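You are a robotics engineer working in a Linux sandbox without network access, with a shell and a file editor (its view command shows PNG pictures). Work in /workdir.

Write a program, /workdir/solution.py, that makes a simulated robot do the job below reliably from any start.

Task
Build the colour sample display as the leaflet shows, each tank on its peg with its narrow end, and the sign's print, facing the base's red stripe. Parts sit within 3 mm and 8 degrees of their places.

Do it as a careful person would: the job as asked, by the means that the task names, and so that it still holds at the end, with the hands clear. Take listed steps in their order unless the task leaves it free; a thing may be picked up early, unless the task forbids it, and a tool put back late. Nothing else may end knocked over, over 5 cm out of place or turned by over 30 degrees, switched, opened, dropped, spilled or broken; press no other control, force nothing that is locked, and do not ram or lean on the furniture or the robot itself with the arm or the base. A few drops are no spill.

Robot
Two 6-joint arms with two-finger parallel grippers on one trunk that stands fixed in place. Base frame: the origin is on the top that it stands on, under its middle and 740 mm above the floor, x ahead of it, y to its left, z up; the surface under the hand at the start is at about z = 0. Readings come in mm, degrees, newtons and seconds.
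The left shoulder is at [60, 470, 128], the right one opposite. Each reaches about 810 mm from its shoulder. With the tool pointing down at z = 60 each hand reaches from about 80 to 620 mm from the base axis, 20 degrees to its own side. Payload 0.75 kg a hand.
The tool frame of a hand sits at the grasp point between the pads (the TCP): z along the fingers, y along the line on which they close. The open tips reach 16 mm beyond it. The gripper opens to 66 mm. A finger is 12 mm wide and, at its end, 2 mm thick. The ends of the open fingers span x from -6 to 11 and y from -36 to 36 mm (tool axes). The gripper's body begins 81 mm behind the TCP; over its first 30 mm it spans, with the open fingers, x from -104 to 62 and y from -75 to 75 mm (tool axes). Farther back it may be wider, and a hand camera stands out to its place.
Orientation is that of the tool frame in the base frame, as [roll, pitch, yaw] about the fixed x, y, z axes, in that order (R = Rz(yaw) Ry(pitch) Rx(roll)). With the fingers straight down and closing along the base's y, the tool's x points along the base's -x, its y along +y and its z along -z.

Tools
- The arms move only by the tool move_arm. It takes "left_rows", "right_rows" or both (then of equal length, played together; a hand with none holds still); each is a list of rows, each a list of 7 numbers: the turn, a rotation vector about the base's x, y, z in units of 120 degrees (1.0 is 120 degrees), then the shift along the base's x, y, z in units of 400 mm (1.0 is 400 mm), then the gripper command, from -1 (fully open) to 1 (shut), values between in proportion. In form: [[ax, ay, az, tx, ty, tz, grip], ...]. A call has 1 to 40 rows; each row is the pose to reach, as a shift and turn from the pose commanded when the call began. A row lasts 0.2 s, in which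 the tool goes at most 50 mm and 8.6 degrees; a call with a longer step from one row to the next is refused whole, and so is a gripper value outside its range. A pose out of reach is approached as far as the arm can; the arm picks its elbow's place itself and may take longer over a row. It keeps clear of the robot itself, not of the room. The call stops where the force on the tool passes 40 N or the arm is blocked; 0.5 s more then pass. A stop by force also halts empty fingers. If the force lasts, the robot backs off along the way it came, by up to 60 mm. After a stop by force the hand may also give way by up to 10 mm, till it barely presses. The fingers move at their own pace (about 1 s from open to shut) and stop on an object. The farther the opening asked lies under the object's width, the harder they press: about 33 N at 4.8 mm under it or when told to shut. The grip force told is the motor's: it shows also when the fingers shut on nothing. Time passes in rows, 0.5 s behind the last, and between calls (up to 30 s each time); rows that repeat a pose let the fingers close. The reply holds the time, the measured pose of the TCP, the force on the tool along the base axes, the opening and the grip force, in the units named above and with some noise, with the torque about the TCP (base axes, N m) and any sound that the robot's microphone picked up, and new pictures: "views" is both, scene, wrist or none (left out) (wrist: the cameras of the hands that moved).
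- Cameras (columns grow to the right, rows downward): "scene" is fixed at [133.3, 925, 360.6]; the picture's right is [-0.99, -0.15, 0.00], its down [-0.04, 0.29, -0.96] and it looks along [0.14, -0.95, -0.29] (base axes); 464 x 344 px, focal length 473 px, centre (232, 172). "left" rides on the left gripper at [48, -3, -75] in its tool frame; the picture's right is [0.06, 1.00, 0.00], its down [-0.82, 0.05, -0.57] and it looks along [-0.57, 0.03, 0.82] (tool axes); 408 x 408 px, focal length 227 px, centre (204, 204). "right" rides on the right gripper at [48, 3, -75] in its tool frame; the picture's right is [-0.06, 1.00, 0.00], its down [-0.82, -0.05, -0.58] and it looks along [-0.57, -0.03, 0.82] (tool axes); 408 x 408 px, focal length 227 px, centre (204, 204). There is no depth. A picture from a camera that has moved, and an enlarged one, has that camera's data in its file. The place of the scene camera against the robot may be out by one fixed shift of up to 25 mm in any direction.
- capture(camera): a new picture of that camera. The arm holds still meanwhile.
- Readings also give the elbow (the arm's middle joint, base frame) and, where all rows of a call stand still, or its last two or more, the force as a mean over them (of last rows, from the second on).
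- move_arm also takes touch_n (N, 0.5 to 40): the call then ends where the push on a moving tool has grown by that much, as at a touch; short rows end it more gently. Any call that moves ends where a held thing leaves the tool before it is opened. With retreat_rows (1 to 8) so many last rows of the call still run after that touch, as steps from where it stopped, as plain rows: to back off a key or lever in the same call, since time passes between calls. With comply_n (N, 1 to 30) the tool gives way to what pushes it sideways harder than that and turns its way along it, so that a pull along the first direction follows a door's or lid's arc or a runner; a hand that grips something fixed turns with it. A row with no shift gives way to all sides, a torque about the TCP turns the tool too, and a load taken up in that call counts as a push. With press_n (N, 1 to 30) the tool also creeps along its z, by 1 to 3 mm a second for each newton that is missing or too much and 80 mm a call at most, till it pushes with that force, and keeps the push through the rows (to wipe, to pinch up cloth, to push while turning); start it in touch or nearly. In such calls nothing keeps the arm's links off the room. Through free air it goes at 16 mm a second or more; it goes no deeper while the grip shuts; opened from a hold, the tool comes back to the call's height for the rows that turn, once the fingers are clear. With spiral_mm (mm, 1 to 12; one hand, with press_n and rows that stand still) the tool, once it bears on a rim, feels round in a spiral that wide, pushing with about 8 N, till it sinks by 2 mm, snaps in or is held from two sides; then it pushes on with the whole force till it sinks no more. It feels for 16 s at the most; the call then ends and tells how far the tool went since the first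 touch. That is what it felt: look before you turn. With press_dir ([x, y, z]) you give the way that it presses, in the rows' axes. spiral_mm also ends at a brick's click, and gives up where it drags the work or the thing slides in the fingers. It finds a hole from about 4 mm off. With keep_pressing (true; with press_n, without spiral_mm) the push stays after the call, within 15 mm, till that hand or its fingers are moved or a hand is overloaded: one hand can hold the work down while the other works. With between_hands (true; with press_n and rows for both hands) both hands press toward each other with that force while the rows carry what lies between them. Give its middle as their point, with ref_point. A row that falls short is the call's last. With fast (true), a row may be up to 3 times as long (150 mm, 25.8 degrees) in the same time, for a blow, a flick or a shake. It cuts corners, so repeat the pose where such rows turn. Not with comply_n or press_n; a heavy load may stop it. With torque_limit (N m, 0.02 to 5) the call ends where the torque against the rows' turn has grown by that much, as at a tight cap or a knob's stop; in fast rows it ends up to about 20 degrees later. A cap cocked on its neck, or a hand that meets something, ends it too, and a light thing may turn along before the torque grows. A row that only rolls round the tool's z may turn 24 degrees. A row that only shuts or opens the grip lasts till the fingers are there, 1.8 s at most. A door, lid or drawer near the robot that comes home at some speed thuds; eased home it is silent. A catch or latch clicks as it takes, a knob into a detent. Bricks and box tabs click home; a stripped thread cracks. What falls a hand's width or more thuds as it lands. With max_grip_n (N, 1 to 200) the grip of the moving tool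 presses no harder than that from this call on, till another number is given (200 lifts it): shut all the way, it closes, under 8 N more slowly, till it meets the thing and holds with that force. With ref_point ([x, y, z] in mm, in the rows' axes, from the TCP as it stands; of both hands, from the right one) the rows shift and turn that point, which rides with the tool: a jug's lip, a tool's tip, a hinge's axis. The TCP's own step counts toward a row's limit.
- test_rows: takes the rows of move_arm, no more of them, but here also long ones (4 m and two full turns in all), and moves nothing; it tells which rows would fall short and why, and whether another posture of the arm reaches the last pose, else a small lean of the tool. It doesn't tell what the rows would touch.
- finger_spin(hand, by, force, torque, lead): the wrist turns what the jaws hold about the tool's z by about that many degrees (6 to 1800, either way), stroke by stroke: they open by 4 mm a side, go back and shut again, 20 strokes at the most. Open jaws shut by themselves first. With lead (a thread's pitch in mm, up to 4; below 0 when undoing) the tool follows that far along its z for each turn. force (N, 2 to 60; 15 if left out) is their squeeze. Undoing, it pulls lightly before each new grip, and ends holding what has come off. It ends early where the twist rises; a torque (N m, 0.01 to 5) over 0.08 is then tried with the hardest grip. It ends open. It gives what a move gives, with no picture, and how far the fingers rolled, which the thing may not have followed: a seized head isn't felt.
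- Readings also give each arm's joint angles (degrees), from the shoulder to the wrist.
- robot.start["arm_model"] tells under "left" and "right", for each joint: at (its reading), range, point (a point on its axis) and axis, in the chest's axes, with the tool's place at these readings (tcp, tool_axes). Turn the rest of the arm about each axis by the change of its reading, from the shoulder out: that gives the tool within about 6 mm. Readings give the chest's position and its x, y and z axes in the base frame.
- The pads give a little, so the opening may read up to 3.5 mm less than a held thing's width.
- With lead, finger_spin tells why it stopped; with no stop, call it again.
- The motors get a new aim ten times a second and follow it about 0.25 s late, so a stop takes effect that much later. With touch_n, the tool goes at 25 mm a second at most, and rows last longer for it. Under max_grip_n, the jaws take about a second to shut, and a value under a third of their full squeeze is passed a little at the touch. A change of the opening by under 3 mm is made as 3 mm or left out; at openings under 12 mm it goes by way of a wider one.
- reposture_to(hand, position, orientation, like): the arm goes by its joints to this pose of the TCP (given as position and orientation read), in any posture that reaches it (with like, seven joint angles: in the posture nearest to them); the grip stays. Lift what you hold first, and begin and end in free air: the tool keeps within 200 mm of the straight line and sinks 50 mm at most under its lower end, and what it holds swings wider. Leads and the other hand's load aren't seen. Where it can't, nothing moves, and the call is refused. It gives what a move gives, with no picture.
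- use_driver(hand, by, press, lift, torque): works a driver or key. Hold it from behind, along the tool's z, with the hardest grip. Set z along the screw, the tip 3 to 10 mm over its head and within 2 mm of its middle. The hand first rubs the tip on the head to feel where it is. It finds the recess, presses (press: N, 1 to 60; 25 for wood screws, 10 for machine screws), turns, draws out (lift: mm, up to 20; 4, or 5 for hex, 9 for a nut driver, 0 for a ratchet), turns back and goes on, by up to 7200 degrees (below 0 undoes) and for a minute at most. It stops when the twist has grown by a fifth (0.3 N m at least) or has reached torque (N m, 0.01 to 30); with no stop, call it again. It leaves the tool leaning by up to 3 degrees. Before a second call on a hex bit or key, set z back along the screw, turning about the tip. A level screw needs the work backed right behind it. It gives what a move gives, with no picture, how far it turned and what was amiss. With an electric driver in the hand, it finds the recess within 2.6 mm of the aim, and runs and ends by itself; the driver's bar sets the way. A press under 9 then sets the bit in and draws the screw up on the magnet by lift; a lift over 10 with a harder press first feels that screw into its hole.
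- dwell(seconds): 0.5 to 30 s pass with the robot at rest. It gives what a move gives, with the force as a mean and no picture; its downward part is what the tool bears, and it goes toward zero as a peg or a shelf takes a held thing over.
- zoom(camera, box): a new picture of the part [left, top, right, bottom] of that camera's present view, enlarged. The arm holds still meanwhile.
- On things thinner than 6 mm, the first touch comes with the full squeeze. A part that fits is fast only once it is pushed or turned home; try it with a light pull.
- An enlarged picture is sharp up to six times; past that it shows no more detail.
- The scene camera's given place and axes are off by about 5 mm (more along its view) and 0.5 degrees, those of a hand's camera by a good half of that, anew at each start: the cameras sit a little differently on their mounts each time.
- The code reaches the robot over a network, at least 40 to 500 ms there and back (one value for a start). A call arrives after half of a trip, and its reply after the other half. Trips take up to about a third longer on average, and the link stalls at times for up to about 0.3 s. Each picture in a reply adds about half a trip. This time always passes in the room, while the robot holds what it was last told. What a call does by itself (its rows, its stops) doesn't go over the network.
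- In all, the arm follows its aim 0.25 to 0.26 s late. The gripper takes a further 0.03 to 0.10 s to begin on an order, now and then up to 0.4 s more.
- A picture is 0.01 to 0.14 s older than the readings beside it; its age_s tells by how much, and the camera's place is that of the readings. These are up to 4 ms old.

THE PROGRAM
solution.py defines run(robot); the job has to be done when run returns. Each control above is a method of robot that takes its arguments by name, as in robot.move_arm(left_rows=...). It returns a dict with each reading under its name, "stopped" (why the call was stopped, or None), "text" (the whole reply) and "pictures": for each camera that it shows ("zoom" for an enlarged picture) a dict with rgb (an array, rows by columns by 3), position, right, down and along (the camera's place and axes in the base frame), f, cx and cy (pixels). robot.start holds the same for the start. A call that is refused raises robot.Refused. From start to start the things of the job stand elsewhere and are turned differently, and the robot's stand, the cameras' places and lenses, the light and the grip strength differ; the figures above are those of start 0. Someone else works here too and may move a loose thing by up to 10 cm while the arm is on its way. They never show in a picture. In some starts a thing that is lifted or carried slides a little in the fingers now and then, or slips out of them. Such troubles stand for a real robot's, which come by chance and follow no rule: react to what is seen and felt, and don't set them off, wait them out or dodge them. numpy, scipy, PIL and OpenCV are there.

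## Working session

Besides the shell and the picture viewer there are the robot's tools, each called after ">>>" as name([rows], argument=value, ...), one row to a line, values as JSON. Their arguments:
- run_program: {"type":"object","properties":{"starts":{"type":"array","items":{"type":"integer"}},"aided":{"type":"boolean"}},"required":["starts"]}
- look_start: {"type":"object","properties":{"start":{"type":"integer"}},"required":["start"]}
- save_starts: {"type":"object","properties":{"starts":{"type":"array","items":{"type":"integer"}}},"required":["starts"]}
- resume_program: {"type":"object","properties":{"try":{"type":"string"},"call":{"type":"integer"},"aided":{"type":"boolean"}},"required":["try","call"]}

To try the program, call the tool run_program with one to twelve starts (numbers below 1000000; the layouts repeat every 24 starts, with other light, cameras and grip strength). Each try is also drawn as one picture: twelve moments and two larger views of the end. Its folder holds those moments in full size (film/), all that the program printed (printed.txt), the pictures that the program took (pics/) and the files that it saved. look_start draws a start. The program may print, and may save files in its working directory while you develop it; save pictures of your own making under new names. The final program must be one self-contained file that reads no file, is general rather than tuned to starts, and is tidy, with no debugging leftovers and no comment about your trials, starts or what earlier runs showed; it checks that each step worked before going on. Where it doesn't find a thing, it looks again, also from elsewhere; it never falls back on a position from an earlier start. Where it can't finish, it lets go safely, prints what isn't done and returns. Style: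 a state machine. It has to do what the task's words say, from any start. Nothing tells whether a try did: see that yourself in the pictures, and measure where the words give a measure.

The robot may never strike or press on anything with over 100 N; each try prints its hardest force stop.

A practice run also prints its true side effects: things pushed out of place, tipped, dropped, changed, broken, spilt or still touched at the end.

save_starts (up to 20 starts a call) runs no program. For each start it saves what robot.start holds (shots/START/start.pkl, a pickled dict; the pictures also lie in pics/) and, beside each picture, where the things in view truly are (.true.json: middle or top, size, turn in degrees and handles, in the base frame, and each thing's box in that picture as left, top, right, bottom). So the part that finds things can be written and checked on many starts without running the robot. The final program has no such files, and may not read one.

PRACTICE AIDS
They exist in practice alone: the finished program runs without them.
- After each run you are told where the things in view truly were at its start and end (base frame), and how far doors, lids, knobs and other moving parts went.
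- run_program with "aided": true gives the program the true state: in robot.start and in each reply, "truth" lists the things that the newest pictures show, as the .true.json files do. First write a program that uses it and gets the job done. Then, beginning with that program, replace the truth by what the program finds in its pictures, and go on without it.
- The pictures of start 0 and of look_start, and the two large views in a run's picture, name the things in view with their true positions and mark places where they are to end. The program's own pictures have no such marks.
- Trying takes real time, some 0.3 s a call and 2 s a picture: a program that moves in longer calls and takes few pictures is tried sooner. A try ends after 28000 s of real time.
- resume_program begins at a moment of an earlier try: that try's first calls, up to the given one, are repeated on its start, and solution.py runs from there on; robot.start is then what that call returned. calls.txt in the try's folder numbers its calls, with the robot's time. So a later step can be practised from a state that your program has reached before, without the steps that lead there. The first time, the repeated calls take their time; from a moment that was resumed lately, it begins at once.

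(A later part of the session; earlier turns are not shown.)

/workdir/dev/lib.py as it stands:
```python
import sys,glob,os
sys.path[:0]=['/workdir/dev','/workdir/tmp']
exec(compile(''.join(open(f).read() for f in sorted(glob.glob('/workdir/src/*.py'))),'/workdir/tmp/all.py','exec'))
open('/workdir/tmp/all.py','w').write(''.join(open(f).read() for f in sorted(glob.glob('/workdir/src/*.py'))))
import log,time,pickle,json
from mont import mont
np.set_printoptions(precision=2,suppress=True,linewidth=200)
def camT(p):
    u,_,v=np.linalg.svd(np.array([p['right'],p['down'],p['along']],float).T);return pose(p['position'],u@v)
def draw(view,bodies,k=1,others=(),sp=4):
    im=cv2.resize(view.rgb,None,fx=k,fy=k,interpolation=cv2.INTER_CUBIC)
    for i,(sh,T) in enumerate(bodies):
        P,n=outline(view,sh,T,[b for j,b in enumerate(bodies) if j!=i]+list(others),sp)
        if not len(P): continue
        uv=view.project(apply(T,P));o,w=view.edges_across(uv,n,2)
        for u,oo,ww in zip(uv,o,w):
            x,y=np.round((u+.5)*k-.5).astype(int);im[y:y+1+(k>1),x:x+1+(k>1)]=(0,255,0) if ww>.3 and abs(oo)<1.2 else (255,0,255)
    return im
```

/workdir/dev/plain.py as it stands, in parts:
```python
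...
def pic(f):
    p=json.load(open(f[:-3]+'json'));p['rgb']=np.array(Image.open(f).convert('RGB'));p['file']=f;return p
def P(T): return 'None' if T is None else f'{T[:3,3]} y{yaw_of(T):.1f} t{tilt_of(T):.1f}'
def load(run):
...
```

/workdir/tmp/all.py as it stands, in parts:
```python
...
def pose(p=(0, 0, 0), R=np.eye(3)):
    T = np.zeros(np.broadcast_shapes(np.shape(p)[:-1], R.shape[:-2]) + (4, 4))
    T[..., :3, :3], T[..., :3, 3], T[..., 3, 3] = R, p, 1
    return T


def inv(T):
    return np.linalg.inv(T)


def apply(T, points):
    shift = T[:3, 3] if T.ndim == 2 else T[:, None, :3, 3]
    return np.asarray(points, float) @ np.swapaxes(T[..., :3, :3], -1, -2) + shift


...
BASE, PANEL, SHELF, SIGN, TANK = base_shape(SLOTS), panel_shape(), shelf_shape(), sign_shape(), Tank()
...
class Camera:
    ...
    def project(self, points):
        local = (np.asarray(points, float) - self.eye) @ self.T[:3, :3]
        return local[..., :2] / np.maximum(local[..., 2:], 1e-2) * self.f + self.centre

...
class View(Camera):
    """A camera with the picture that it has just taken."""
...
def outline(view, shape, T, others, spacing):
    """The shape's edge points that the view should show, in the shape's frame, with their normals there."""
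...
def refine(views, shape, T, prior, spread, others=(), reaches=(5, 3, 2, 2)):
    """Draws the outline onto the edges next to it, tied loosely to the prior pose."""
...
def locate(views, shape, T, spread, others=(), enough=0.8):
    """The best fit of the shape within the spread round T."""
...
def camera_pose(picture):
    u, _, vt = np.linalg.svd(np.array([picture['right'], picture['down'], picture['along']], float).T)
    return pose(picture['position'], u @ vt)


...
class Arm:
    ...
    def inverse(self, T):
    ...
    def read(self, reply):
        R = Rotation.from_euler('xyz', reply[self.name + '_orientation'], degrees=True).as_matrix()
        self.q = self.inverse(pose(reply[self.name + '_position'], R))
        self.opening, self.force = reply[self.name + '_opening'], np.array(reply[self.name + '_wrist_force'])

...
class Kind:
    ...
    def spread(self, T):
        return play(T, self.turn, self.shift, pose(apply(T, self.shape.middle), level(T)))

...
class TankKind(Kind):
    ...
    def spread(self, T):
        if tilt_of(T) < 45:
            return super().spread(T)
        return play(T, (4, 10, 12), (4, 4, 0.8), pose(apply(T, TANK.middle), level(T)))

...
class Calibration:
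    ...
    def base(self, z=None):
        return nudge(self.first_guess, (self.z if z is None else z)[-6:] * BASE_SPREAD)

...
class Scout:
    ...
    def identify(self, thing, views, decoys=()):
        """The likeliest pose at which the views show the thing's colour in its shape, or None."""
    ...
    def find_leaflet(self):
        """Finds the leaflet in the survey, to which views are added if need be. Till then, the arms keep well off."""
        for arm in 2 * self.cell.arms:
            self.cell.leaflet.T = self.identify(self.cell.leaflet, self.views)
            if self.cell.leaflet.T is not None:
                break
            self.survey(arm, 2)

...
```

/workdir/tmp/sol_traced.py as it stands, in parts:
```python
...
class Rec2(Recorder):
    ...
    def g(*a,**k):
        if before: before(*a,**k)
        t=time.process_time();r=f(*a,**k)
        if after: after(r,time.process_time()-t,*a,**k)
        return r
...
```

```bash
cd /workdir && cat dev/r1.py; cat src/k_hands.py; grep -n "def locate" -A48 src/c_fit.py
```

```text
from plain import *
b=load('036_start234');c,sc=b.cell,b.scout;sc.find_leaflet()
sh=c.shelves[0];T0=pose((421,-219.5,22))
for x in b.files:
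    n=int(x.split('/')[-1].split('_')[0])
    if n in(188,195,350,353):
        p=pic(x);a=c.right;a.q=a.inverse(camera_pose(p)@inv(a.nominal_mount));v=View(a,p)
        if n<300:
            t=time.time();r=sc.recognise(sh,v,[T0],sh.kind.spread if n==188 else lambda T:.6*sh.kind.spread(T));print(n,r,P(sh.T),f'{time.time()-t:.1f}s')


# ----------------------------------------------------------------------------------------------
# Handling: picking a part up, passing it on, and seating it. A step that doesn't work raises a Setback.
# ----------------------------------------------------------------------------------------------
PAD_KEYS = PAD + np.outer((-12, 12), X)
SKEW_IN_FINGERS = {PANEL: (0.6, 0.5), SIGN: (0.5, 0.5), SHELF: (2.5, 0.5), TANK: (2, 3)}
SEATING_TRIES = 7


def squared(hold, grasp):
    """The grasp as flat pads allow it: the hold's own, slid and turned in their plane only."""
    slide = pose(-PAD) @ inv(hold.grasp) @ grasp @ pose(PAD)
    turn = ry(np.degrees(np.arctan2(slide[0, 2], slide[2, 2])))
    return hold.grasp @ pose(PAD + slide[:3, 3] * (1, 0, 1), turn) @ pose(-PAD)


def expect_slide(part, turn=0.0, shift=0.0):
    """Sets the held part square between the pads, and returns how it may have slid there, with some more play."""
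    arm, (roll, yaw) = part.holder, SKEW_IN_FINGERS[part.shape]
    arm.grasp = squared(arm.hold, arm.grasp)
    return play(part.body[1], np.array([roll, 5, yaw]) + turn, np.array([3.5, 0.6, 3.5]) + shift, arm.tool @ pose(PAD))


def find_in_hand(part, view, spread):
    """Whether the view shows the held part within the spread. If so, the grasp on it is brought up to date."""
    fit = locate_widely([view], *part.body, spread)
    if fit.quality > 0.48:
        part.holder.grasp = inv(fit.T) @ part.holder.tool
    return fit.quality > 0.48


class Hands:
    def __init__(self, cell, scout, planner):
        self.cell, self.scout, self.planner, self.gauge = cell, scout, planner, Gauge(cell)

    def reach(self, arm, tool):
        """Travels to a pose from which close work begins, and to which the hand goes back after it."""
        if not self.cell.travel(arm, arm.joints_for(tool)):
            raise Setback('no free way')
        arm.way_out = tool

    def withdraw(self, arm):
        way_out, arm.way_out = arm.way_out, None
        if way_out is not None:
            arm.go(way_out, 0.5)

    def close_on(self, part, T, hold, tool, up):
        """Brings the open fingers in along -up to the tool pose and shuts them on the part at T."""
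        arm = hold.arm
        arm.go(shifted(tool, 9 * up), 0.5)
        if arm.settle(tool, PAD_KEYS, up, 1.4) > 4.5:
            raise Setback('the fingers did not get round the part')
        arm.set_opening(0)
        if not arm.grips(hold.width):
            raise Setback('the fingers did not shut on the part')
        arm.part, arm.hold, arm.grasp, part.holder = part, hold, squared(hold, inv(T) @ arm.tool), arm

    def let_go(self, arm):
        arm.relax()
        part, arm.part = arm.part, None
        if part.holder is arm:
            part.T, part.holder = part.body[1], None
        arm.set_opening(opening_for(arm.hold.width))

    def check_grip(self, arm):
        if not arm.grips(arm.hold.width):
            raise Setback('the part has left the fingers')

    def check_room(self, part, T, hold):
        if not self.planner.suits(part, T, hold):
            raise Setback('the part has shifted too far for this hold')

    def pick(self, part, hold):
        arm, fallen = hold.arm, self.scout.wary and part.shape is SHELF
        arm.set_opening(opening_for(hold.width))
        for _ in range(3):
            planned, tool = part.T, off_the_table(part.T @ hold.grasp, hold.width)
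            self.reach(arm, shifted(tool, HOVER * way_in(tool)))
            view = self.cell.look(arm, round_about(part, 12))
            if not self.scout.recognise(part, view, [planned], lambda T: 0.6 * part.kind.spread(T), fallen):
                raise Setback('the part is not where it was')
            if norm(difference(part.T @ hold.grasp, planned @ hold.grasp)) < 10:
                break
            self.check_room(part, part.T, hold)
        tool = off_the_table(part.T @ hold.grasp, hold.width)
        arm.way_out = shifted(tool, HOVER * way_in(tool))
        self.close_on(part, part.T, hold, tool, way_in(tool))
        part.source, arm.way_out = part.T, shifted(tool, HOVER * Z)
        arm.go(shifted(tool, 20 * Z), 0.3)
        self.withdraw(arm)
        self.check_grip(arm)

    def hand_over(self, part, meeting, take):
        """The taker first looks from aside, since on its way in it sees a flat part only edge-on."""
        giver, taker = part.holder, take.arm
        self.reach(giver, meeting @ giver.grasp)
        giver.way_out = None
        view = self.scout.look_closely(taker, part)
        known = view is not None and find_in_hand(part, view, expect_slide(part, 0.5, 1.5))
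        taker.set_opening(opening_for(take.width))
        self.check_grip(giver)
        self.reach(taker, part.body[1] @ take.grasp @ pose(-HOVER * Z))
        spread = play(part.body[1], 0.8, 2) if known else expect_slide(part, 0.5, 1.5)
        if not find_in_hand(part, self.cell.look(taker, round_about(part, 12)), spread):
            raise Setback('the part does not show in the other hand')
        tool = part.body[1] @ take.grasp
        spheres = placed(tool[None], hand_spheres(opening_for(take.width)))
        if gaps(spheres, giver.bodies())[0] < 4 or taker.room(tool) < 1:
            raise Setback('the part has slid too far for this hold')
        taker.way_out = tool @ pose(-HOVER * Z)
        self.close_on(part, tool @ inv(take.grasp), take, tool, -tool[:3, 2])
        taker.way_out, giver.way_out = None, giver.tool @ pose(-HOVER * Z)
        self.let_go(giver)
        self.withdraw(giver)
        self.check_grip(taker)

    def set_down(self, part, spot):
        arm = part.holder
        self.reach(arm, shifted(spot @ arm.grasp, HOVER * Z))
        self.check_grip(arm)
        find_in_hand(part, self.cell.look(arm, round_about(part, 10)), expect_slide(part))
        arm.grasp = squared(arm.hold, arm.grasp)
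        self.check_room(part, spot, present_hold(arm))
        tool = off_the_table(spot @ arm.grasp, arm.hold.width)
        arm.go(shifted(tool, 10 * Z), 0.4)
        arm.press(shifted(tool, -2 * Z), PAD_KEYS)
        self.let_go(arm)
        part.T = spot
        self.withdraw(arm)

    def seat(self, part, place):
        """Puts the part in, gauging it against the display on the way, and lets go once it is home."""
        def tool_at(height, aside=0):
            return shifted(seen.place @ arm.grasp, cell.base.T[:3, :3] @ (fitting.approach(height) + aside))

        def gauged():
            self.check_grip(arm)
            views, spread = self.gauge.look(part, arms), expect_slide(part)
            gauging = self.gauge.gauge(part, cell.base.T @ spot, views, spread)
            if gauging.fit.quality < 0.45 or gauging.fit.found < 15:
                raise BadHold('the part does not show in the hand')
            arm.grasp = inv(gauging.T) @ arm.tool
            return gauging

        def post_observer():
            stages = [arm.joints_for(shifted(place @ arm.grasp, height * Z)) for height in (HOVER, 0)]
            if len(arms) == 1 and self.gauge.post_observer(arm.other, part, place, stages):
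                arms.append(arm.other)

        cell, arm, fitting = self.cell, part.holder, FITTINGS[part.shape]
        arms, spot, depth = [arm], inv(cell.base.T) @ place, fitting.depth
        self.reach(arm, shifted(place @ arm.grasp, cell.base.T[:3, :3] @ fitting.approach(HOVER)))
        if part.shape is not TANK:
            post_observer()
        seen = gauged()
        for attempt in range(SEATING_TRIES):
            self.check_room(part, place, present_hold(arm))
            arm.way_out = tool_at(HOVER)
            arm.go(tool_at(depth + 14), 0.5)
            if attempt == 1:
                post_observer()
            seen, aside = gauged(), (attempt > 1) * cell.rng.normal(0, 0.9, 3) * (part.shape is not SIGN, 1, 0)
            keys = apply(inv(arm.grasp), fitting.keys)
            arm.settle(tool_at(depth + 2.5, aside), keys, Z, 0.9)
            arm.press(tool_at(0 if depth < 15 else depth - 8, aside), keys)
            seen = gauged()
            for _ in range(4):
                if seen.home() or seen.height > depth - 3.5 or seen.aside > 8:
                    break
                keys = apply(inv(arm.grasp), fitting.keys)
                if part.shape is SIGN and seen.height < 8:
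                    arm.settle(seen.slid_home(0.8) @ arm.grasp, keys, Z, 0.6, touching=True)
                else:
                    arm.press(tool_at(6 * (part.shape is SIGN)), keys)
                seen = gauged()
            if seen.home():
                break
            arm.go(shifted(arm.tool, (depth + 2 - min(seen.lowest, depth - 3)) * Z), 0.3)
        else:
            raise BadHold('the part does not go in')
        self.let_go(arm)
        self.withdraw(arm)
        if not self.gauge.confirm(part, arms):
            raise Setback('the part is not home')
265:def locate(views, shape, T, spread, others=(), enough=0.8):
266-    """The best fit of the shape within the spread round T."""
267-    def merit(fit):
268-        away = difference(fit.T, T)
269-        return fit.quality + 0.1 * fit.weakest - 0.002 * away @ information_of(spread) @ away
270-
271-    def improved(fit, centre, ways):
272-        starts = search(views, shape, centre, ways, others, rng)
273-        return max([fit] + [refine(views, shape, start, T, spread, others, (4, 2, 2)) for start in starts], key=merit)
274-
275-    best, rng = refine(views, shape, T, T, spread, others), np.random.default_rng(0)
276-    if best.quality < enough:
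277-        best = improved(best, T, spread)
278-    if best.quality < enough:
279-        best = improved(best, best.T, spread / 2)
280-    if best.weakest < (0.8 if shape is SIGN else 0.4):
281-        best = improved(best, best.T, 3 * best.loose[None])
282-    return best
```

```bash
cd /workdir && sed -n 150,264p src/c_fit.py; grep -n "def play" -A12 src/*.py; cat dev/plain.py; sed -n 1,30p dev/replay.py
```

```text
class Fit:
    """A fitted pose T, its covariance, and the share of the expected edge points that were found.

    loose is the nudge against which the fewest of the expected points were found, and weakest their share.
    """

    def __init__(self, T, covariance, agreement, loose=None, weakest=1.0):
        self.T, self.covariance, self.loose, self.weakest = T, covariance, loose, weakest
        self.found = float(agreement.sum())
        self.quality, self.score = self.found / (len(agreement) + 4), 2 * self.found - len(agreement)


def edge_misses(view, shape, T, others, reach, origin):
    """For each point of the outline: how a nudge about origin moves it, how far off its edge lies, and how clearly."""
    points, normals = outline(view, shape, T, others, 4)
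    if not len(points):
        return np.zeros((0, 6)), np.zeros(0), np.zeros(0)
    world = apply(T, points)
    return (np.einsum('ni,nij->nj', normals, view.jacobian(world, origin)),
            *view.edges_across(view.project(world), normals, reach))


def robust_step(misses, information, away, reach):
    """One Gauss-Newton step that disregards stray edges, its Hessian, and how well each point then agrees."""
    J, offset, weight = map(np.concatenate, zip(*misses))
    step = np.zeros(len(away))
    for scale in np.geomspace(reach, reach / 4, 5):
        robust = weight / (1 + ((offset - J @ step) / scale) ** 2) ** 2
        hessian = (J.T * robust) @ J + information
        step = np.linalg.solve(hessian, J.T @ (robust * offset) - information @ away)
    return step, hessian, np.sqrt(weight) * np.exp(-((offset - J @ step) / 1.3) ** 4)


def information_of(spread):
    return np.linalg.inv(spread.T @ spread + 1e-6 * np.eye(6))


def refine(views, shape, T, prior, spread, others=(), reaches=(5, 3, 2, 2)):
    """Draws the outline onto the edges next to it, tied loosely to the prior pose."""
    for reach in reaches:
        misses = [edge_misses(view, shape, T, others, reach, T[:3, 3]) for view in views]
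        step, hessian, agreement = robust_step(misses, information_of(spread), difference(T, prior), reach)
        T = nudge(T, step)
    J, known = np.vstack([J for J, _, _ in misses]), information_of(spread)
    shares, ways = eigh((J.T * agreement) @ J + 20 * known, J.T @ J + 20 * known)
    loose = ways[:, 0] / np.sqrt(ways[:, 0] @ known @ ways[:, 0])
    return Fit(T, np.linalg.inv(hessian), agreement, loose, shares[0])


def relate(sightings, spreads, x, origin, reaches):
    """Refines several small motions x about origin at once, each tied to nought by its spread.

    A sighting is (view, shape, pose, what may hide it, the sign with which each motion shifts it in that view).
    Returns the motions, their covariance, and for each sighting how well its points agree.
    """
    information = POINTS_ALIKE * block_diag(*map(information_of, spreads))
    for reach in reaches:
        misses = []
        for view, shape, T, others, signs in sightings:
            J, *seen = edge_misses(view, shape, motion(signs @ x, origin) @ T, others, reach, origin)
            misses.append((np.kron(signs, J), *seen))
        step, hessian, agreement = robust_step(misses, information, x.ravel(), reach)
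        x = x + step.reshape(x.shape)
    ends = np.cumsum([len(J) for J, _, _ in misses])
    return x, POINTS_ALIKE * np.linalg.inv(hessian), np.split(agreement, ends[:-1])


def search(views, shape, T, spread, others, rng):
    """A few well-separated poses within the spread at which the outline meets edges of its direction."""
    probes, across = [], []
    for view in views:
        points, normals = outline(view, shape, T, others, 4)
        pick = rng.permutation(len(points))[:300 // len(views)]
        if len(pick):
            world = apply(T, points[pick])
            direction = np.round(np.arctan2(normals[pick, 1], normals[pick, 0]) / np.pi * BINS).astype(int) % BINS
            probes.append((view, view.project(world), view.jacobian(world, T[:3, 3]) @ spread.T, direction))
            across.append(np.einsum('ni,nij->nj', normals[pick], probes[-1][2]))
    if not probes:
        return [T]
    flow, across = np.concatenate([probe[2] for probe in probes]).reshape(-1, len(spread)), np.vstack(across)
    metric = flow.T @ flow / len(across)
    gains, modes = np.linalg.eigh(metric)
    gains = np.sqrt(np.maximum(gains, 1e-9))
    leverage = (across * np.linalg.solve(across.T @ across + 30 * np.eye(len(spread)), across.T).T).sum(1)
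    weights = (0.25 / len(across) + 0.25 * leverage / (leverage.sum() + 1e-9)).astype(np.float32)

    def score(z, blur):
        closeness = np.exp(-0.5 * (np.arange(256) / 4 / blur) ** 2).astype(np.float32)
        marks = []
        for view, uv, J, direction in probes:
            moved = (z @ J.reshape(-1, len(spread)).T).reshape(len(z), -1, 2) + uv + 0.5
            u, v = (np.clip(moved[..., k], 0, view.size[k] - 1).astype(int) for k in range(2))
            marks.append(closeness[view.edge_distances()[:, direction, v, u]].sum(0))
        return np.hstack(marks) @ weights - 0.006 * (z ** 2).sum(1)

    def leaders(z, blur, count):
        z, chosen = z[np.argsort(-score(z, blur))], []
        while len(z) and len(chosen) < count:
            chosen.append(z[0])
            gap = z - z[0]
            z = z[((gap @ metric) * gap).sum(1) > (1.2 * blur) ** 2]
        return np.array(chosen)

    blur = np.clip(gains[-1] / 2.5, 1.5, 12)
    z = leaders(np.vstack([np.zeros(len(spread)), 1.2 * rng.standard_normal((1500, len(spread)))]), blur, 12)
    for blur in np.geomspace(blur, 1.2, 6):
        jitter = rng.standard_normal((len(z), 70, len(spread))) * np.minimum(0.55 * blur / gains, 0.5)
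        z = leaders(np.vstack([z, (z[:, None] + jitter @ modes.T).reshape(-1, len(spread))]), blur, 10)
    values = score(z, blur)
    return [nudge(T, x) for x in z[values > values[0] - 0.12][:4] @ spread]


src/a_geom.py:106:def play(T, turn, shift, frame=None):
src/a_geom.py-107-    """Spread of the pose T: rows of turns and shifts about the axes and origin of frame (else the outer axes)."""
src/a_geom.py-108-    frame = pose(T[:3, 3]) if frame is None else frame
src/a_geom.py-109-    axes = frame[:3, :3].T
src/a_geom.py-110-    turns = axes * np.broadcast_to(turn, 3)[:, None]
src/a_geom.py-111-    shifts = axes * np.broadcast_to(shift, 3)[:, None]
src/a_geom.py-112-    return np.block([[turns, np.cross(turns * RAD, T[:3, 3] - frame[:3, 3])], [np.zeros((3, 3)), shifts]])
src/a_geom.py-113-
src/a_geom.py-114-
src/a_geom.py-115-def grid(*axes):
src/a_geom.py-116-    return np.array(list(itertools.product(*axes)), float)
src/a_geom.py-117-
src/a_geom.py-118-
"""replays survey and calibration of a plain run from its pictures"""
from fake import *
import glob,json,re
from PIL import Image
np.set_printoptions(precision=1,suppress=True,linewidth=220)
def pic(f):
    p=json.load(open(f[:-3]+'json'));p['rgb']=np.array(Image.open(f).convert('RGB'));p['file']=f;return p
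def P(T): return 'None' if T is None else f'{T[:3,3]} y{yaw_of(T):.1f} t{tilt_of(T):.1f}'
def load(run):
    d=f'/workdir/runs/{run}/pics/';f=Fake(0);f.start=dict(f.start)
    b=Builder(f);c=b.cell
    for a in c.arms:
        p0=pic(d+f'000_{a.name}.png');a.f=p0['f'];f.start['pictures']=dict(f.start['pictures'],**{a.name:p0})
        a.q=a.inverse(camera_pose(p0)@inv(a.nominal_mount))
    files=[x for x in sorted(glob.glob(d+'*.png'),key=lambda x:int(x.split('/')[-1].split('_')[0])) if '000_' not in x]
    def view(x):
        a=c.left if 'left' in x.split('/')[-1] else c.right;p=pic(x)
        a.q=a.inverse(camera_pose(p)@inv(a.nominal_mount));v=View(a,p);v.file=x;return v
    b.files,b.view=files,view
    it=iter(files)
    def nxt(arm,qs,worth,points=None):
        x=next(it)
        if arm.name not in x.split('/')[-1]: raise StopIteration
        return view(x)
    c.look_from_best=nxt;c.viewpoints=lambda *a:[];Arm.set_opening=lambda *a,**k:None
    b.survey()
    sc=b.scout;cal=sc.first_sighting();rest=files[12:]
    for a in c.arms[::-1]:
        k=0
        while rest[k].endswith(a.name+'.png') and k<24: k+=1
        for turn,x in enumerate(rest[:k if a is c.right else min(k,9)],1):
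            sc.sight_again(view(x),cal);cal.solve()
            if turn%4==0:
                for v in [v for v in cal.sightings if v.arm is a]: sc.sight_again(v,cal)
                cal.solve()
        rest=rest[k:]
    c.base.T=cal.base()
    for v in sc.views: v.follow_calibration()
    sc.measure_walls()
    return b
if __name__=='__main__':
    import sys
    b=load(sys.argv[1]);c,sc=b.cell,b.scout;print('base',P(c.base.T),'walls',c.walls.T[:2,3])
    for s in range(8):
        c.rng=np.random.default_rng(s);print(P(sc.identify(c.leaflet,sc.views)))
"""rebuilds cell state and views from a run's log"""
from fake import *
class Run:
    def __init__(s,run):
        s.L=log.read(run);s.start=int(str(run).split('_')[1]);s.calls=[None];s.views={};s.states=[];s.measures=[];s.fits=[]
        for n,k,r in s.L[1:]:
            if n!='note': s.calls.append((n,k,r))
            elif k[0]=='view': s.views[k[6]]=k
            elif k[0]=='state': s.states.append(k)
            elif k[0]=='measure': s.measures.append(k)
            elif k[0]=='fit': s.fits.append(k)
        f=Fake(0);f.start=s.L[0][2];f.r=dict(f.start);s.robot=f;s.cell=Cell(f)
    def restore(s,snap,c=None):
        c=c or s.cell
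        for t,(T,seated) in zip(c.things,snap['things']): t.T,t.seated,t.holder=T,seated,None
        for a,d in zip(c.arms,snap['arms']):
            for k,v in d.items():
                if k!='part': setattr(a,k,v)
            a.part=None if d['part'] is None else c.things[d['part']]
            if a.part:
                a.part.holder=a;G=a.grasp;y=np.round(G[:3,1]);Rr=Rotation.align_vectors([y],[G[:3,1]])[0].as_matrix()@G[:3,:3];p=apply(G,PAD)*(1-abs(y))
                a.hold=Hold(a,d.get('held',pose(p-Rr@PAD,Rr)),d['width'],d.get('firm',True))
        for t,m in zip(c.things,snap.get('more',[])): t.source,t.near=m[:2]
        c.walls.T=snap['walls'];s.part=None if snap['part'] is None else c.things[snap['part']];s.plain=snap['plain']
        return c
    def view(s,n):
        k=s.views[n];c=s.restore(k[7]);a=c.left if k[1]=='left' else c.right
        v=View(a,list(s.calls[n][2]['pictures'].values())[0]);v.truth=s.calls[n][2].get('truth');v.n=n;return v
    def truth(s,n,name):
        return [t for t in s.calls[n][2].get('truth') or [] if name in t['name']]
```

```bash
cd /workdir && cat > dev/r3.py <<'E'
from plain import *
b=load('036_start234');c,sc=b.cell,b.scout;sc.find_leaflet()
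sh=c.shelves[0];T0=pose((421,-219.5,22))
for x in b.files:
    n=int(x.split('/')[-1].split('_')[0])
    if n in(188,195):
        p=pic(x);a=c.right;a.q=a.inverse(camera_pose(p)@inv(a.nominal_mount));v=View(a,p)
        sp=sh.kind.spread if n==188 else lambda T:.6*sh.kind.spread(T)
        bodies=c.bodies(sh)
        best=locate([v],SHELF,T0,sp(T0),bodies,.75);print(n,'first',P(best.T),f'q{best.quality:.2f} s{best.score:.0f}')
        t=time.time();F=[]
        for d in range(-108,109,6):
            T=best.T@pose(d*X);f=refine([v],SHELF,T,T,sp(T),bodies,(4,2));F.append((f.score,d,f))
        print(f'{time.time()-t:.2f}s',' '.join(f'{d}:{s:.0f}' for s,d,f in F))
        for s,d,f in sorted(F,key=lambda f:-f[0])[:3]:
            t=time.time();g=locate([v],SHELF,f.T,sp(f.T),bodies,.75);print('  ',d,P(g.T),f'q{g.quality:.2f} s{g.score:.0f} {time.time()-t:.2f}s')
E
python3 - <<'E'
import re
print(open('/workdir/dev/fake.py').read()[:900])
E
cd dev && time python3 r3.py
```

```text
"""kinematic stand-in robot for offline checks"""
from lib import *
class Fake:
    class Refused(Exception): pass
    def __init__(s,start=0):
        s.start=pickle.load(open(f'/workdir/shots/{start}/start.pkl','rb'));s.r={k:v for k,v in s.start.items()};s.calls=0;s.rows=0
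        s.arms={n:Arm(s,n) for n in('left','right')};s.cmd={n:a.forward(a.aim) for n,a in s.arms.items()}
    def move_arm(s,**k):
        s.calls+=1
        for n,a in s.arms.items():
            if n+'_rows' in k:
                rows=np.array(k[n+'_rows']);s.rows+=len(rows);assert len(rows)<=40
                Ts=[s.cmd[n]]+[nudge(s.cmd[n],r[:6]*([120]*3+[400]*3)) for r in rows]
                for A,B in zip(Ts,Ts[1:]): d=difference(A,B);assert norm(d[:3])<8.6 and norm(d[3:])<50,d
                s.cmd[n]=Ts[-1];q=a.inverse(Ts[-1]);a.q=q+SAG*a.loads(q);T=a.forward(a.q)
                s.r[n+'_position']=T[:3,3];s
188 first [ 421. -219.   22.] y-0.4 t2.7 q0.55 s29
0.61s -108:-123 -102:-119 -96:-125 -90:-122 -84:-122 -78:-118 -72:-118 -66:-121 -60:-107 -54:-98 -48:-119 -42:-109 -36:-116 -30:-84 -24:-83 -18:-69 -12:-45 -6:-15 0:27 6:-7 12:-14 18:-8 24:-16 30:-5 36:10 42:26 48:46 54:37 60:21 66:14 72:31 78:42 84:38 90:53 96:73 102:87 108:78
   102 [ 526.7 -220.8   16.8] y-0.2 t10.8 q0.73 s87 0.53s
   108 [ 531.1 -221.3   15.2] y-0.6 t11.1 q0.73 s83 0.47s
   96 [ 530.7 -221.3   15.2] y-0.7 t10.9 q0.75 s89 0.41s
195 first [ 421.4 -220.4   22.3] y-0.3 t0.3 q0.90 s196
0.67s -108:-18 -102:8 -96:21 -90:12 -84:23 -78:-18 -72:-23 -66:-8 -60:31 -54:69 -48:68 -42:103 -36:49 -30:11 -24:3 -18:18 -12:33 -6:97 0:196 6:130 12:155 18:56 24:29 30:48 36:32 42:52 48:116 54:152 60:113 66:56 72:12 78:18 84:40 90:34 96:39 102:105 108:126
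   0 [ 421.4 -220.4   22.4] y-0.3 t0.3 q0.90 s196 0.03s
   12 [ 424.7 -220.4   22.4] y-0.2 t0.6 q0.81 s153 0.38s
   54 [ 475.4 -220.7   22.3] y-0.3 t0.5 q0.79 s153 0.02s
real	0m28.916s
user	0m35.867s
sys	0m0.477s
```

```bash
cd /workdir && cat > dev/r4.py <<'E'
from plain import *
b=load('036_start234');c,sc=b.cell,b.scout;sc.find_leaflet()
sh=c.shelves[0];T0=pose((421,-219.5,22));ims=[];V={}
print('survey',P(sc.identify(sh,sc.views)))
for x in b.files:
    n=int(x.split('/')[-1].split('_')[0])
    if n in(188,195):
        p=pic(x);a=c.right;a.q=a.inverse(camera_pose(p)@inv(a.nominal_mount));v=View(a,p);row=[]
        bodies=c.bodies(sh)
        for d in(0,54,108):
            T=T0@pose(d*X);g=locate([v],SHELF,T,sh.kind.spread(T),bodies,.95);print(n,d,P(g.T),f'q{g.quality:.2f} s{g.score:.0f} weakest {g.weakest:.2f}')
            im=cv2.resize(v.rgb,(520,520));k=520/v.rgb.shape[0];pts,_=outline(v,SHELF,g.T,bodies,4)
            for u,w in v.project(apply(g.T,pts))*k: cv2.circle(im,(int(u),int(w)),1,(255,0,0),-1)
            row.append(im)
        ims.append(np.hstack(row))
Image.fromarray(np.vstack(ims)).save('/workdir/tmp/o.png')
E
cd dev && python3 r4.py
```

```text
survey [ 420.5 -219.9   21.8] y179.8 t1.5
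188 0 [ 421. -219.   22.] y-0.4 t2.7 q0.55 s29 weakest 0.10
188 54 [ 476.6 -220.5   17.3] y-0.7 t9.5 q0.60 s45 weakest 0.21
188 108 [ 530.6 -221.2   15.9] y-0.7 t9.5 q0.74 s89 weakest 0.57
195 0 [ 421.3 -220.4   22.9] y-0.3 t1.2 q0.92 s261 weakest 0.66
195 54 [ 475.3 -220.6   22.7] y-0.3 t1.5 q0.82 s221 weakest 0.53
195 108 [ 529.3 -220.9   22.5] y-0.3 t1.5 q0.74 s184 weakest 0.39
```

View /workdir/tmp/o.png

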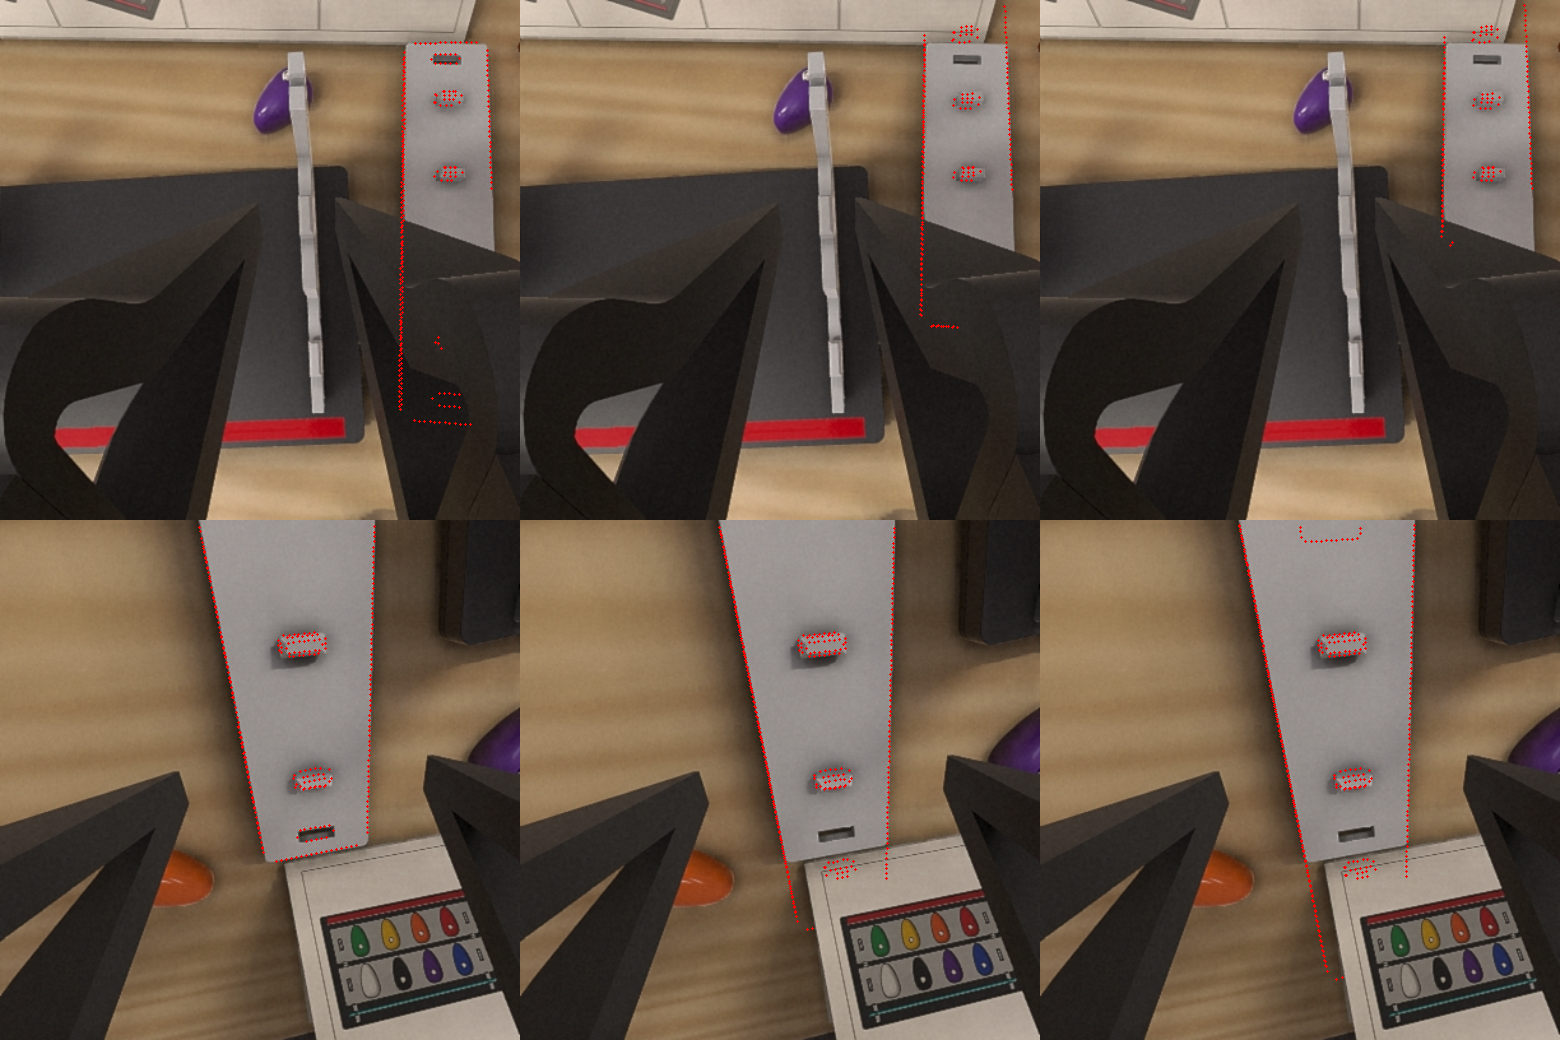

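```bash
cd /workdir && ls runs/036_start234/pics | grep png | sort -n | sed -n 40,100p | tr '\n' ' '; python3 - <<'E'
import glob
from PIL import Image,ImageDraw
fs=sorted(glob.glob('runs/036_start234/pics/*.png'),key=lambda f:int(f.split('/')[-1].split('_')[0]))
fs=[f for f in fs if 186<=int(f.split('/')[-1].split('_')[0])<=400][:48];per=8;w=195
S=Image.new('RGB',(w*per,w*((len(fs)+per-1)//per)))
for i,f in enumerate(fs):
    im=Image.open(f).convert('RGB').resize((w,w));ImageDraw.Draw(im).text((3,3),f.split('/')[-1],fill='yellow');S.paste(im,(w*(i%per),w*(i//per)))
S.save('tmp/sheet.png')
E
```

```text
116_zoom.png 120_zoom.png 121_zoom.png 126_zoom.png 129_zoom.png 144_zoom.png 148_zoom.png 164_right.png 165_zoom.png 167_right.png 168_zoom.png 183_right.png 184_zoom.png 188_zoom.png 189_zoom.png 193_right.png 195_zoom.png 209_right.png 210_left.png 212_right.png 213_left.png 225_right.png 226_left.png 229_right.png 230_left.png 241_right.png 242_left.png 245_right.png 246_left.png 257_right.png 258_left.png 262_right.png 263_left.png 274_right.png 275_left.png 278_right.png 279_left.png 292_right.png 293_left.png 296_right.png 297_left.png 311_right.png 312_left.png 315_right.png 316_left.png 330_right.png 331_left.png 337_right.png 350_zoom.png 353_zoom.png 365_right.png 366_left.png 368_right.png 369_zoom.png 384_right.png 385_zoom.png 388_right.png 389_zoom.png 399_right.png 400_zoom.png 403_right.png 
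```

View /workdir/tmp/sheet.png

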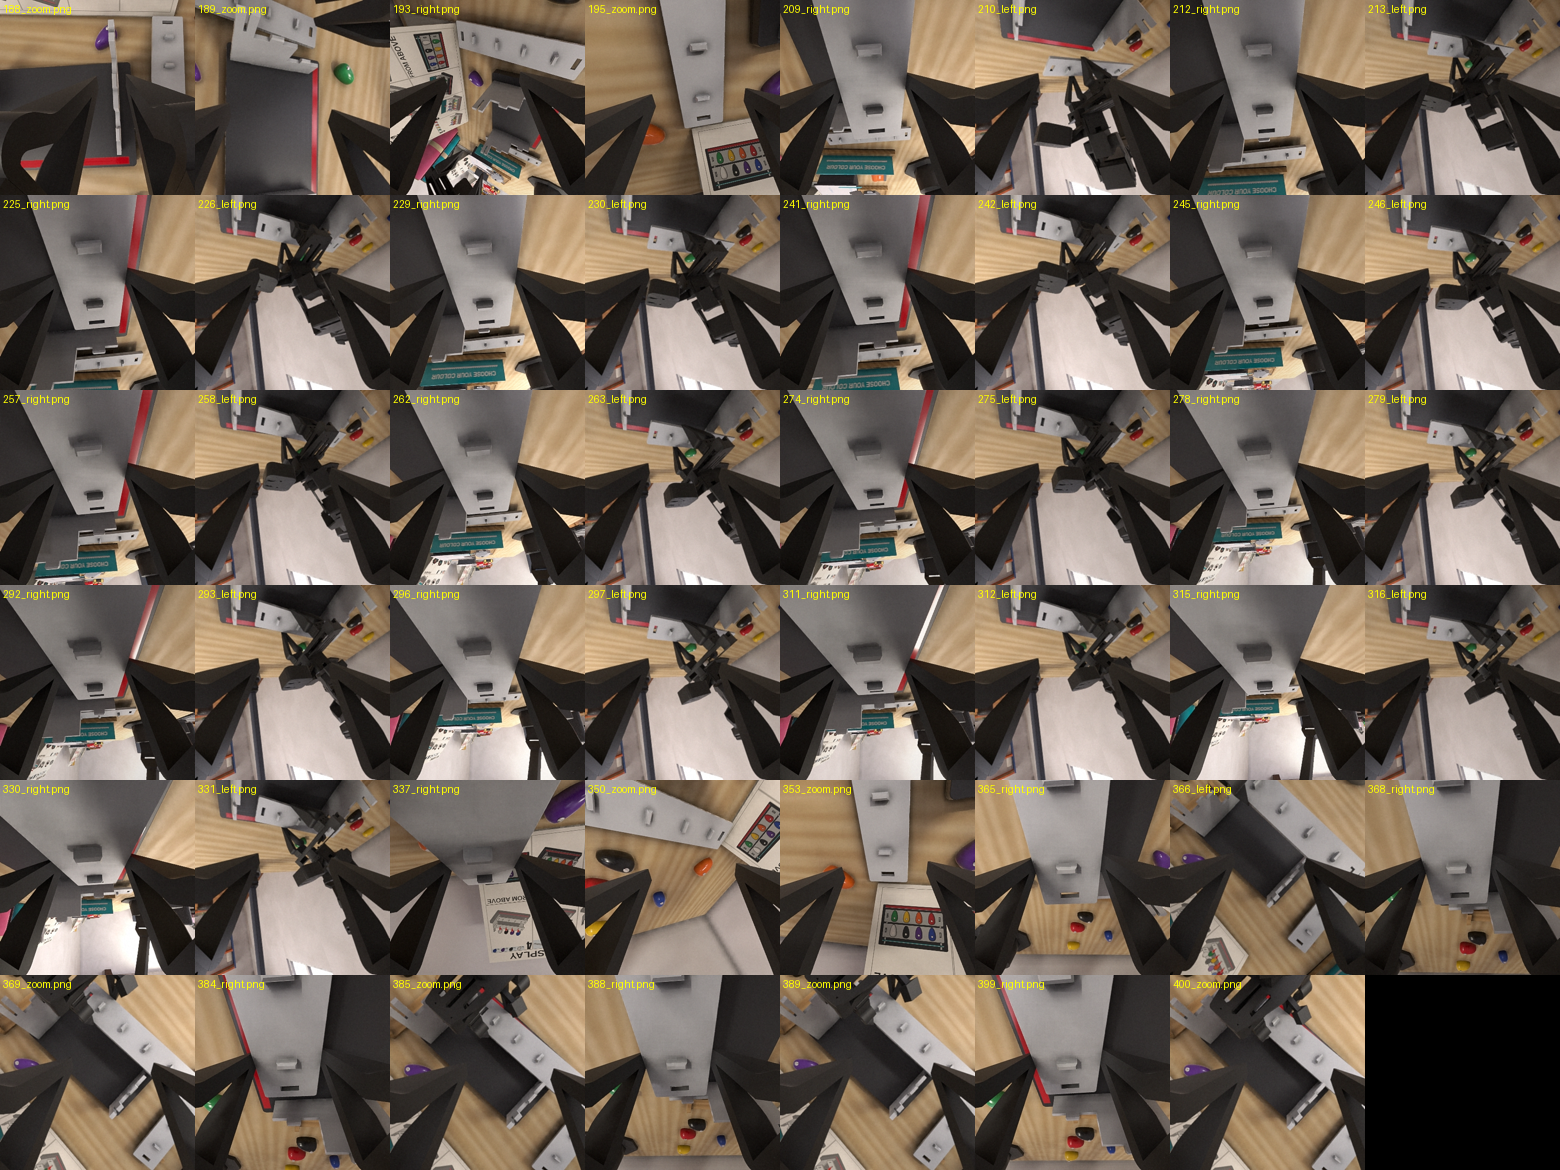

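```bash
cd /workdir && cat src/j_gauge.py && cat > dev/r5.py <<'E'
from plain import *
b=load('036_start234');c,sc=b.cell,b.scout;sc.find_leaflet()
sh=c.shelves[0];print('base',P(c.base.T),'place',P(c.base.T@sh.place));ims=[]
for x in b.files:
    n=int(x.split('/')[-1].split('_')[0])
    if n in(209,210,212,213,225,226):
        p=pic(x);a=c.left if 'left' in x.split('/')[-1] else c.right;a.q=a.inverse(camera_pose(p)@inv(a.nominal_mount));v=View(a,p)
        print(n,'tool',P(a.tool), 'in base',(inv(c.base.T)@a.tool)[:3,3])
        im=cv2.resize(v.rgb,(520,520));k=520/v.rgb.shape[0]
        for shape,T,col in [(BASE,c.base.T,(255,0,0))]+[(PANEL,c.base.T@q.place,(0,255,0)) for q in c.panels]:
            pts,_=outline(v,shape,T,[],4)
            for u,w in v.project(apply(T,pts))*k: cv2.circle(im,(int(u),int(w)),1,col,-1)
        ims.append(im)
Image.fromarray(np.vstack([np.hstack(ims[0::2]),np.hstack(ims[1::2])])).save('/workdir/tmp/o.png')
E
cd dev && python3 r5.py
```

```text
# ----------------------------------------------------------------------------------------------
# Gauging a part against the display. Turns and shifts are given as (degrees, mm).
# ----------------------------------------------------------------------------------------------
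PLAY = {BASE: (0, 0), PANEL: ((0.15, 1, 0.5), (0.5, 0.5, 0.2)), SHELF: ((0.5, 0.1, 0.25), (0.6, 0.6, 0.2))}
DRIFT, CAMERA_PLAY = ((0.02, 0.02, 0.2), (0.7, 0.7, 0.05)), (0.2, 1.0)
SIGN_ENDS = [grid((x - 40, x + 40), (-20, 20), (-30, 72)) for x in SLOTS]


class Gauging:
    """The part's fit and its place as one camera sees them, and how far the part's key points are from theirs.

    Tabs and pegs centre a part that is down on them, and the frame sways with the hand. Only the sign can be down
    and yet adrift along its slots. It may be let go a little high, as it then drops home in them.
    """

    def __init__(self, part, fit, place):
        keys = FITTINGS[part.shape].keys
        offsets = apply(inv(place) @ fit.T, keys) - keys
        self.fit, self.T, self.place = fit, fit.T, place
        self.lowest, self.height = np.sort(offsets[:, 2])
        self.aside, self.turn = np.linalg.norm(offsets[:, :2], axis=1).max(), norm(difference(fit.T, place)[:3])
        self.adrift = abs(offsets[0, 0]) * (part.shape is SIGN)
        self.highest = 4.3 if part.shape is SIGN and part.holder is not None else 2.8

    def home(self, allowance=0.0):
        return max(self.height - self.highest, self.adrift - 1.2) < allowance and self.aside < 7 and self.turn < 7

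    def slid_home(self, height):
        """The part's pose once it is moved, in the plane of its slots only, to that height over its place."""
        x = difference(inv(self.place) @ self.T, np.eye(4))
        return self.place @ nudge(pose(height * Z), x * (1, 0, 1, 0, 1, 0))


class Gauge:
    def __init__(self, cell):
        self.cell = cell

    def frame(self, part):
        """The base, panels and shelves that stand round the part: the things, and their bodies."""
        cell = self.cell
        things = [thing for thing in cell.panels + cell.shelves if thing.seated and thing is not part]
        slots = [x for x in SLOTS if all(thing.place[0, 3] != x for thing in things)]
        return [cell.base] + things, [(base_shape(slots), cell.base.T)] + [thing.body for thing in things]

    def post_observer(self, arm, part, place, worker):
        """Takes a free arm to where its camera best shows the part at its place. False if there is no such spot."""
        def worth(camera):
            way = unit(camera.eye - keys.mean(0))
            errors = [pose_error(camera, shape, T, others + [(part.shape, above)] + frame, keys, across)
                      for shape, T in [(part.shape, above)] + bearers]
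            beside_own = norm(np.cross(way, unit(own_eye - keys.mean(0)))) if part.shape is TANK else 1
            return np.clip(2 * way[2], 0.05, 1) ** 3 * beside_own / (0.3 + norm(errors)) ** 2

        cell, fitting = self.cell, FITTINGS[part.shape]
        things, frame = self.frame(part)
        above, others = shifted(place, (fitting.depth + 10) * Z), cell.bodies(part, *things)
        own_eye = arm.other.camera_at(worker[-1])[:3, 3]
        keys, across = apply(above, fitting.keys), np.diag(fitting.weights) @ place[:3, :3].T
        bearers = [frame[k] for k in set(nearest_bodies(apply(place, fitting.keys), frame))]
        arm.set_opening(MAX_OPENING)
        qs = cell.viewpoints(arm, keys.mean(0)[None], (230, 430), 120)
        for q in worker if len(qs) else []:
            qs = qs[gaps(arm.spheres(qs, MAX_OPENING), arm.other.bodies(q), 60.0) > 2 * MARGIN]
        return cell.go_to_best(arm, qs[:60], worth)

    def look(self, part, arms):
        """These arms' views of the part and of what stands round it, and free hands' close-ups of a sign's ends."""
        cell, (shape, T) = self.cell, part.body
        nearby = np.vstack([apply(P, body.skin) for body, P in self.frame(part)[1]])
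        nearby = nearby[np.linalg.norm(nearby - apply(T, shape.middle), axis=1) < (110 if shape is TANK else 220)]
        views = [cell.look(arm, np.vstack([round_about(part, 8), nearby])) for arm in arms]
        ends = [apply(T, end) for end in SIGN_ENDS if shape is SIGN]
        return views + [cell.look(view.arm, end) for view in views for end in ends
                        if view.arm.part is None and view.sees(end).mean() > 0.4]

    def gauge(self, part, place, views, spread):
        """Fits the part and the display together, and follows the display if it has shifted a little.

        What may be off: the part by its spread, the display, each piece of it, and each camera. A part that is held
        goes with the first view's camera.
        """
        def pieces(part_pose):
            return [(view, *body, [(shape, part_pose), *frame[:k], *frame[k + 1:], *others], drift + plays[k] - camera)
                    for view, camera in shots for k, body in enumerate(frame)]

        cell, (shape, T), arms = self.cell, part.body, list(dict.fromkeys(view.arm for view in views))
        (things, frame), base, centre = self.frame(part), cell.base.T, T[:3, 3]
        others, origin = cell.bodies(part, *things), pose(centre)
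        spreads = [spread, play(origin, *DRIFT, base),
                   *(play(origin, *PLAY[thing.shape], thing.T) for thing in things),
                   *(play(origin, *CAMERA_PLAY, view.T) for view in views[:len(arms)])]
        (own, drift), plays, cameras = np.split(np.eye(len(spreads)), [2, 2 + len(things)])
        carrier = drift if part.holder is None else cameras[0]
        shots = [(view, cameras[arms.index(view.arm)]) for view in views]

        x, whole = np.zeros((len(spreads), 6)), Group([(body, inv(base) @ P) for body, P in frame])
        for arm, camera in zip(arms, cameras):
            fit = locate([view for view in views if view.arm is arm], whole, base, play(base, 0.3, 1.8, origin),
                         [(shape, T)] + others, 0.7)
            if fit.quality < 0.4 and fit.score < -30:
                raise DisplayMoved('the display is not where it was')
            x -= np.outer(camera, difference(fit.T @ inv(base) @ origin, origin))
        x = relate(pieces(T), spreads, x, centre, (3, 2))[0]

        carried = motion(carrier @ x, centre) @ T
        fit = locate_widely([view.moved(motion(camera @ x, centre)) for view, camera in shots],
                            shape, carried, spread, frame + others)
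        x[0] = difference(fit.T, carried)
        spreads[0] = spread * max(0.5, np.sqrt(x[0] @ information_of(spread) @ x[0]) / 2)
        sightings = [(view, shape, T, frame + others, own + carrier - camera) for view, camera in shots]
        x, covariance, agreements = relate(sightings + pieces(fit.T), spreads, x, centre, (3, 2, 2))

        keys = apply(place, FITTINGS[shape].keys)
        ends = np.array([apply(motion((drift + plays[k] - cameras[0]) @ x, centre), key)
                         for key, k in zip(keys, nearest_bodies(keys, frame))])
        yaw = np.cross(unit(keys[1] - keys[0]), unit(ends[1] - ends[0]))[2] / RAD
        cell.move_display(motion(drift @ x, centre) @ base)
        fit = Fit(motion((own + carrier - cameras[0]) @ x, centre) @ T, covariance[:6, :6],
                  np.concatenate(agreements[:len(views)]))
        return Gauging(part, fit, motion(np.r_[yaw * Z, (ends - keys).mean(0)], keys.mean(0)) @ place)

    def confirm(self, part, arms):
        """Whether these arms' cameras show a part that no hand holds at home. Its pose is brought up to date."""
        def gauged(turn, shift):
            part.T = place = self.cell.base.T @ part.place
            return self.gauge(part, place, views, play(place, turn, shift, place))

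        part.T, part.seated = self.cell.base.T @ part.place, False
        views = self.look(part, arms)
        seen = gauged((1, 1, 2), (3 if part.shape is SIGN else 1.5, 1, 0.5))
        if seen.fit.quality < 0.6 or not seen.home(0.8):
            free = gauged(4, 3)
            seen = free if free.fit.quality > seen.fit.quality + 0.1 or not seen.home(0.8) else seen
        part.seated = seen.fit.quality > 0.45 and seen.home(0.8)
        part.T = self.cell.base.T @ part.place if part.seated else seen.T
        return part.seated


def nearest_bodies(points, bodies):
    return np.argmin([shape.distances(apply(inv(T), points)) for shape, T in bodies], 0)


def locate_widely(views, shape, T, spread, others=()):
    """The shape's fit within the spread, or beyond it if the fit there is clearly better."""
    fit = locate(views, shape, T, spread, others, 0.72)
    if fit.quality < 0.7 or fit.weakest < 0.3:
        wider = locate(views, shape, T, 3 * spread, others, 0.9)
        if wider.quality + 0.1 * wider.weakest > fit.quality + 0.1 * fit.weakest + 0.08:
            return wider
    return fit
base [355.4 -21.9  20. ] y-84.8 t0.1 place [319.6 -25.1  56. ] y-84.8 t0.1
209 tool [312.  -19.7 143.4] y36.2 t179.8 in base [ -6.  -43.2 123.3]
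210 tool [396.7  78.7 238.6] y-91.9 t141.0 in base [-96.2  49.9 218.8]
212 tool [314.1 -20.2  85.3] y-90.5 t177.2 in base [ -5.4 -41.1  65.3]
213 tool [396.7  77.8 239.1] y-91.7 t141.0 in base [-95.3  49.9 219.2]
225 tool [320.2 -21.2  59.7] y-89.0 t177.5 in base [ -3.9 -35.1  39.7]
226 tool [396.6  76.7 239.3] y-91.6 t140.9 in base [-94.2  49.7 219.5]
```

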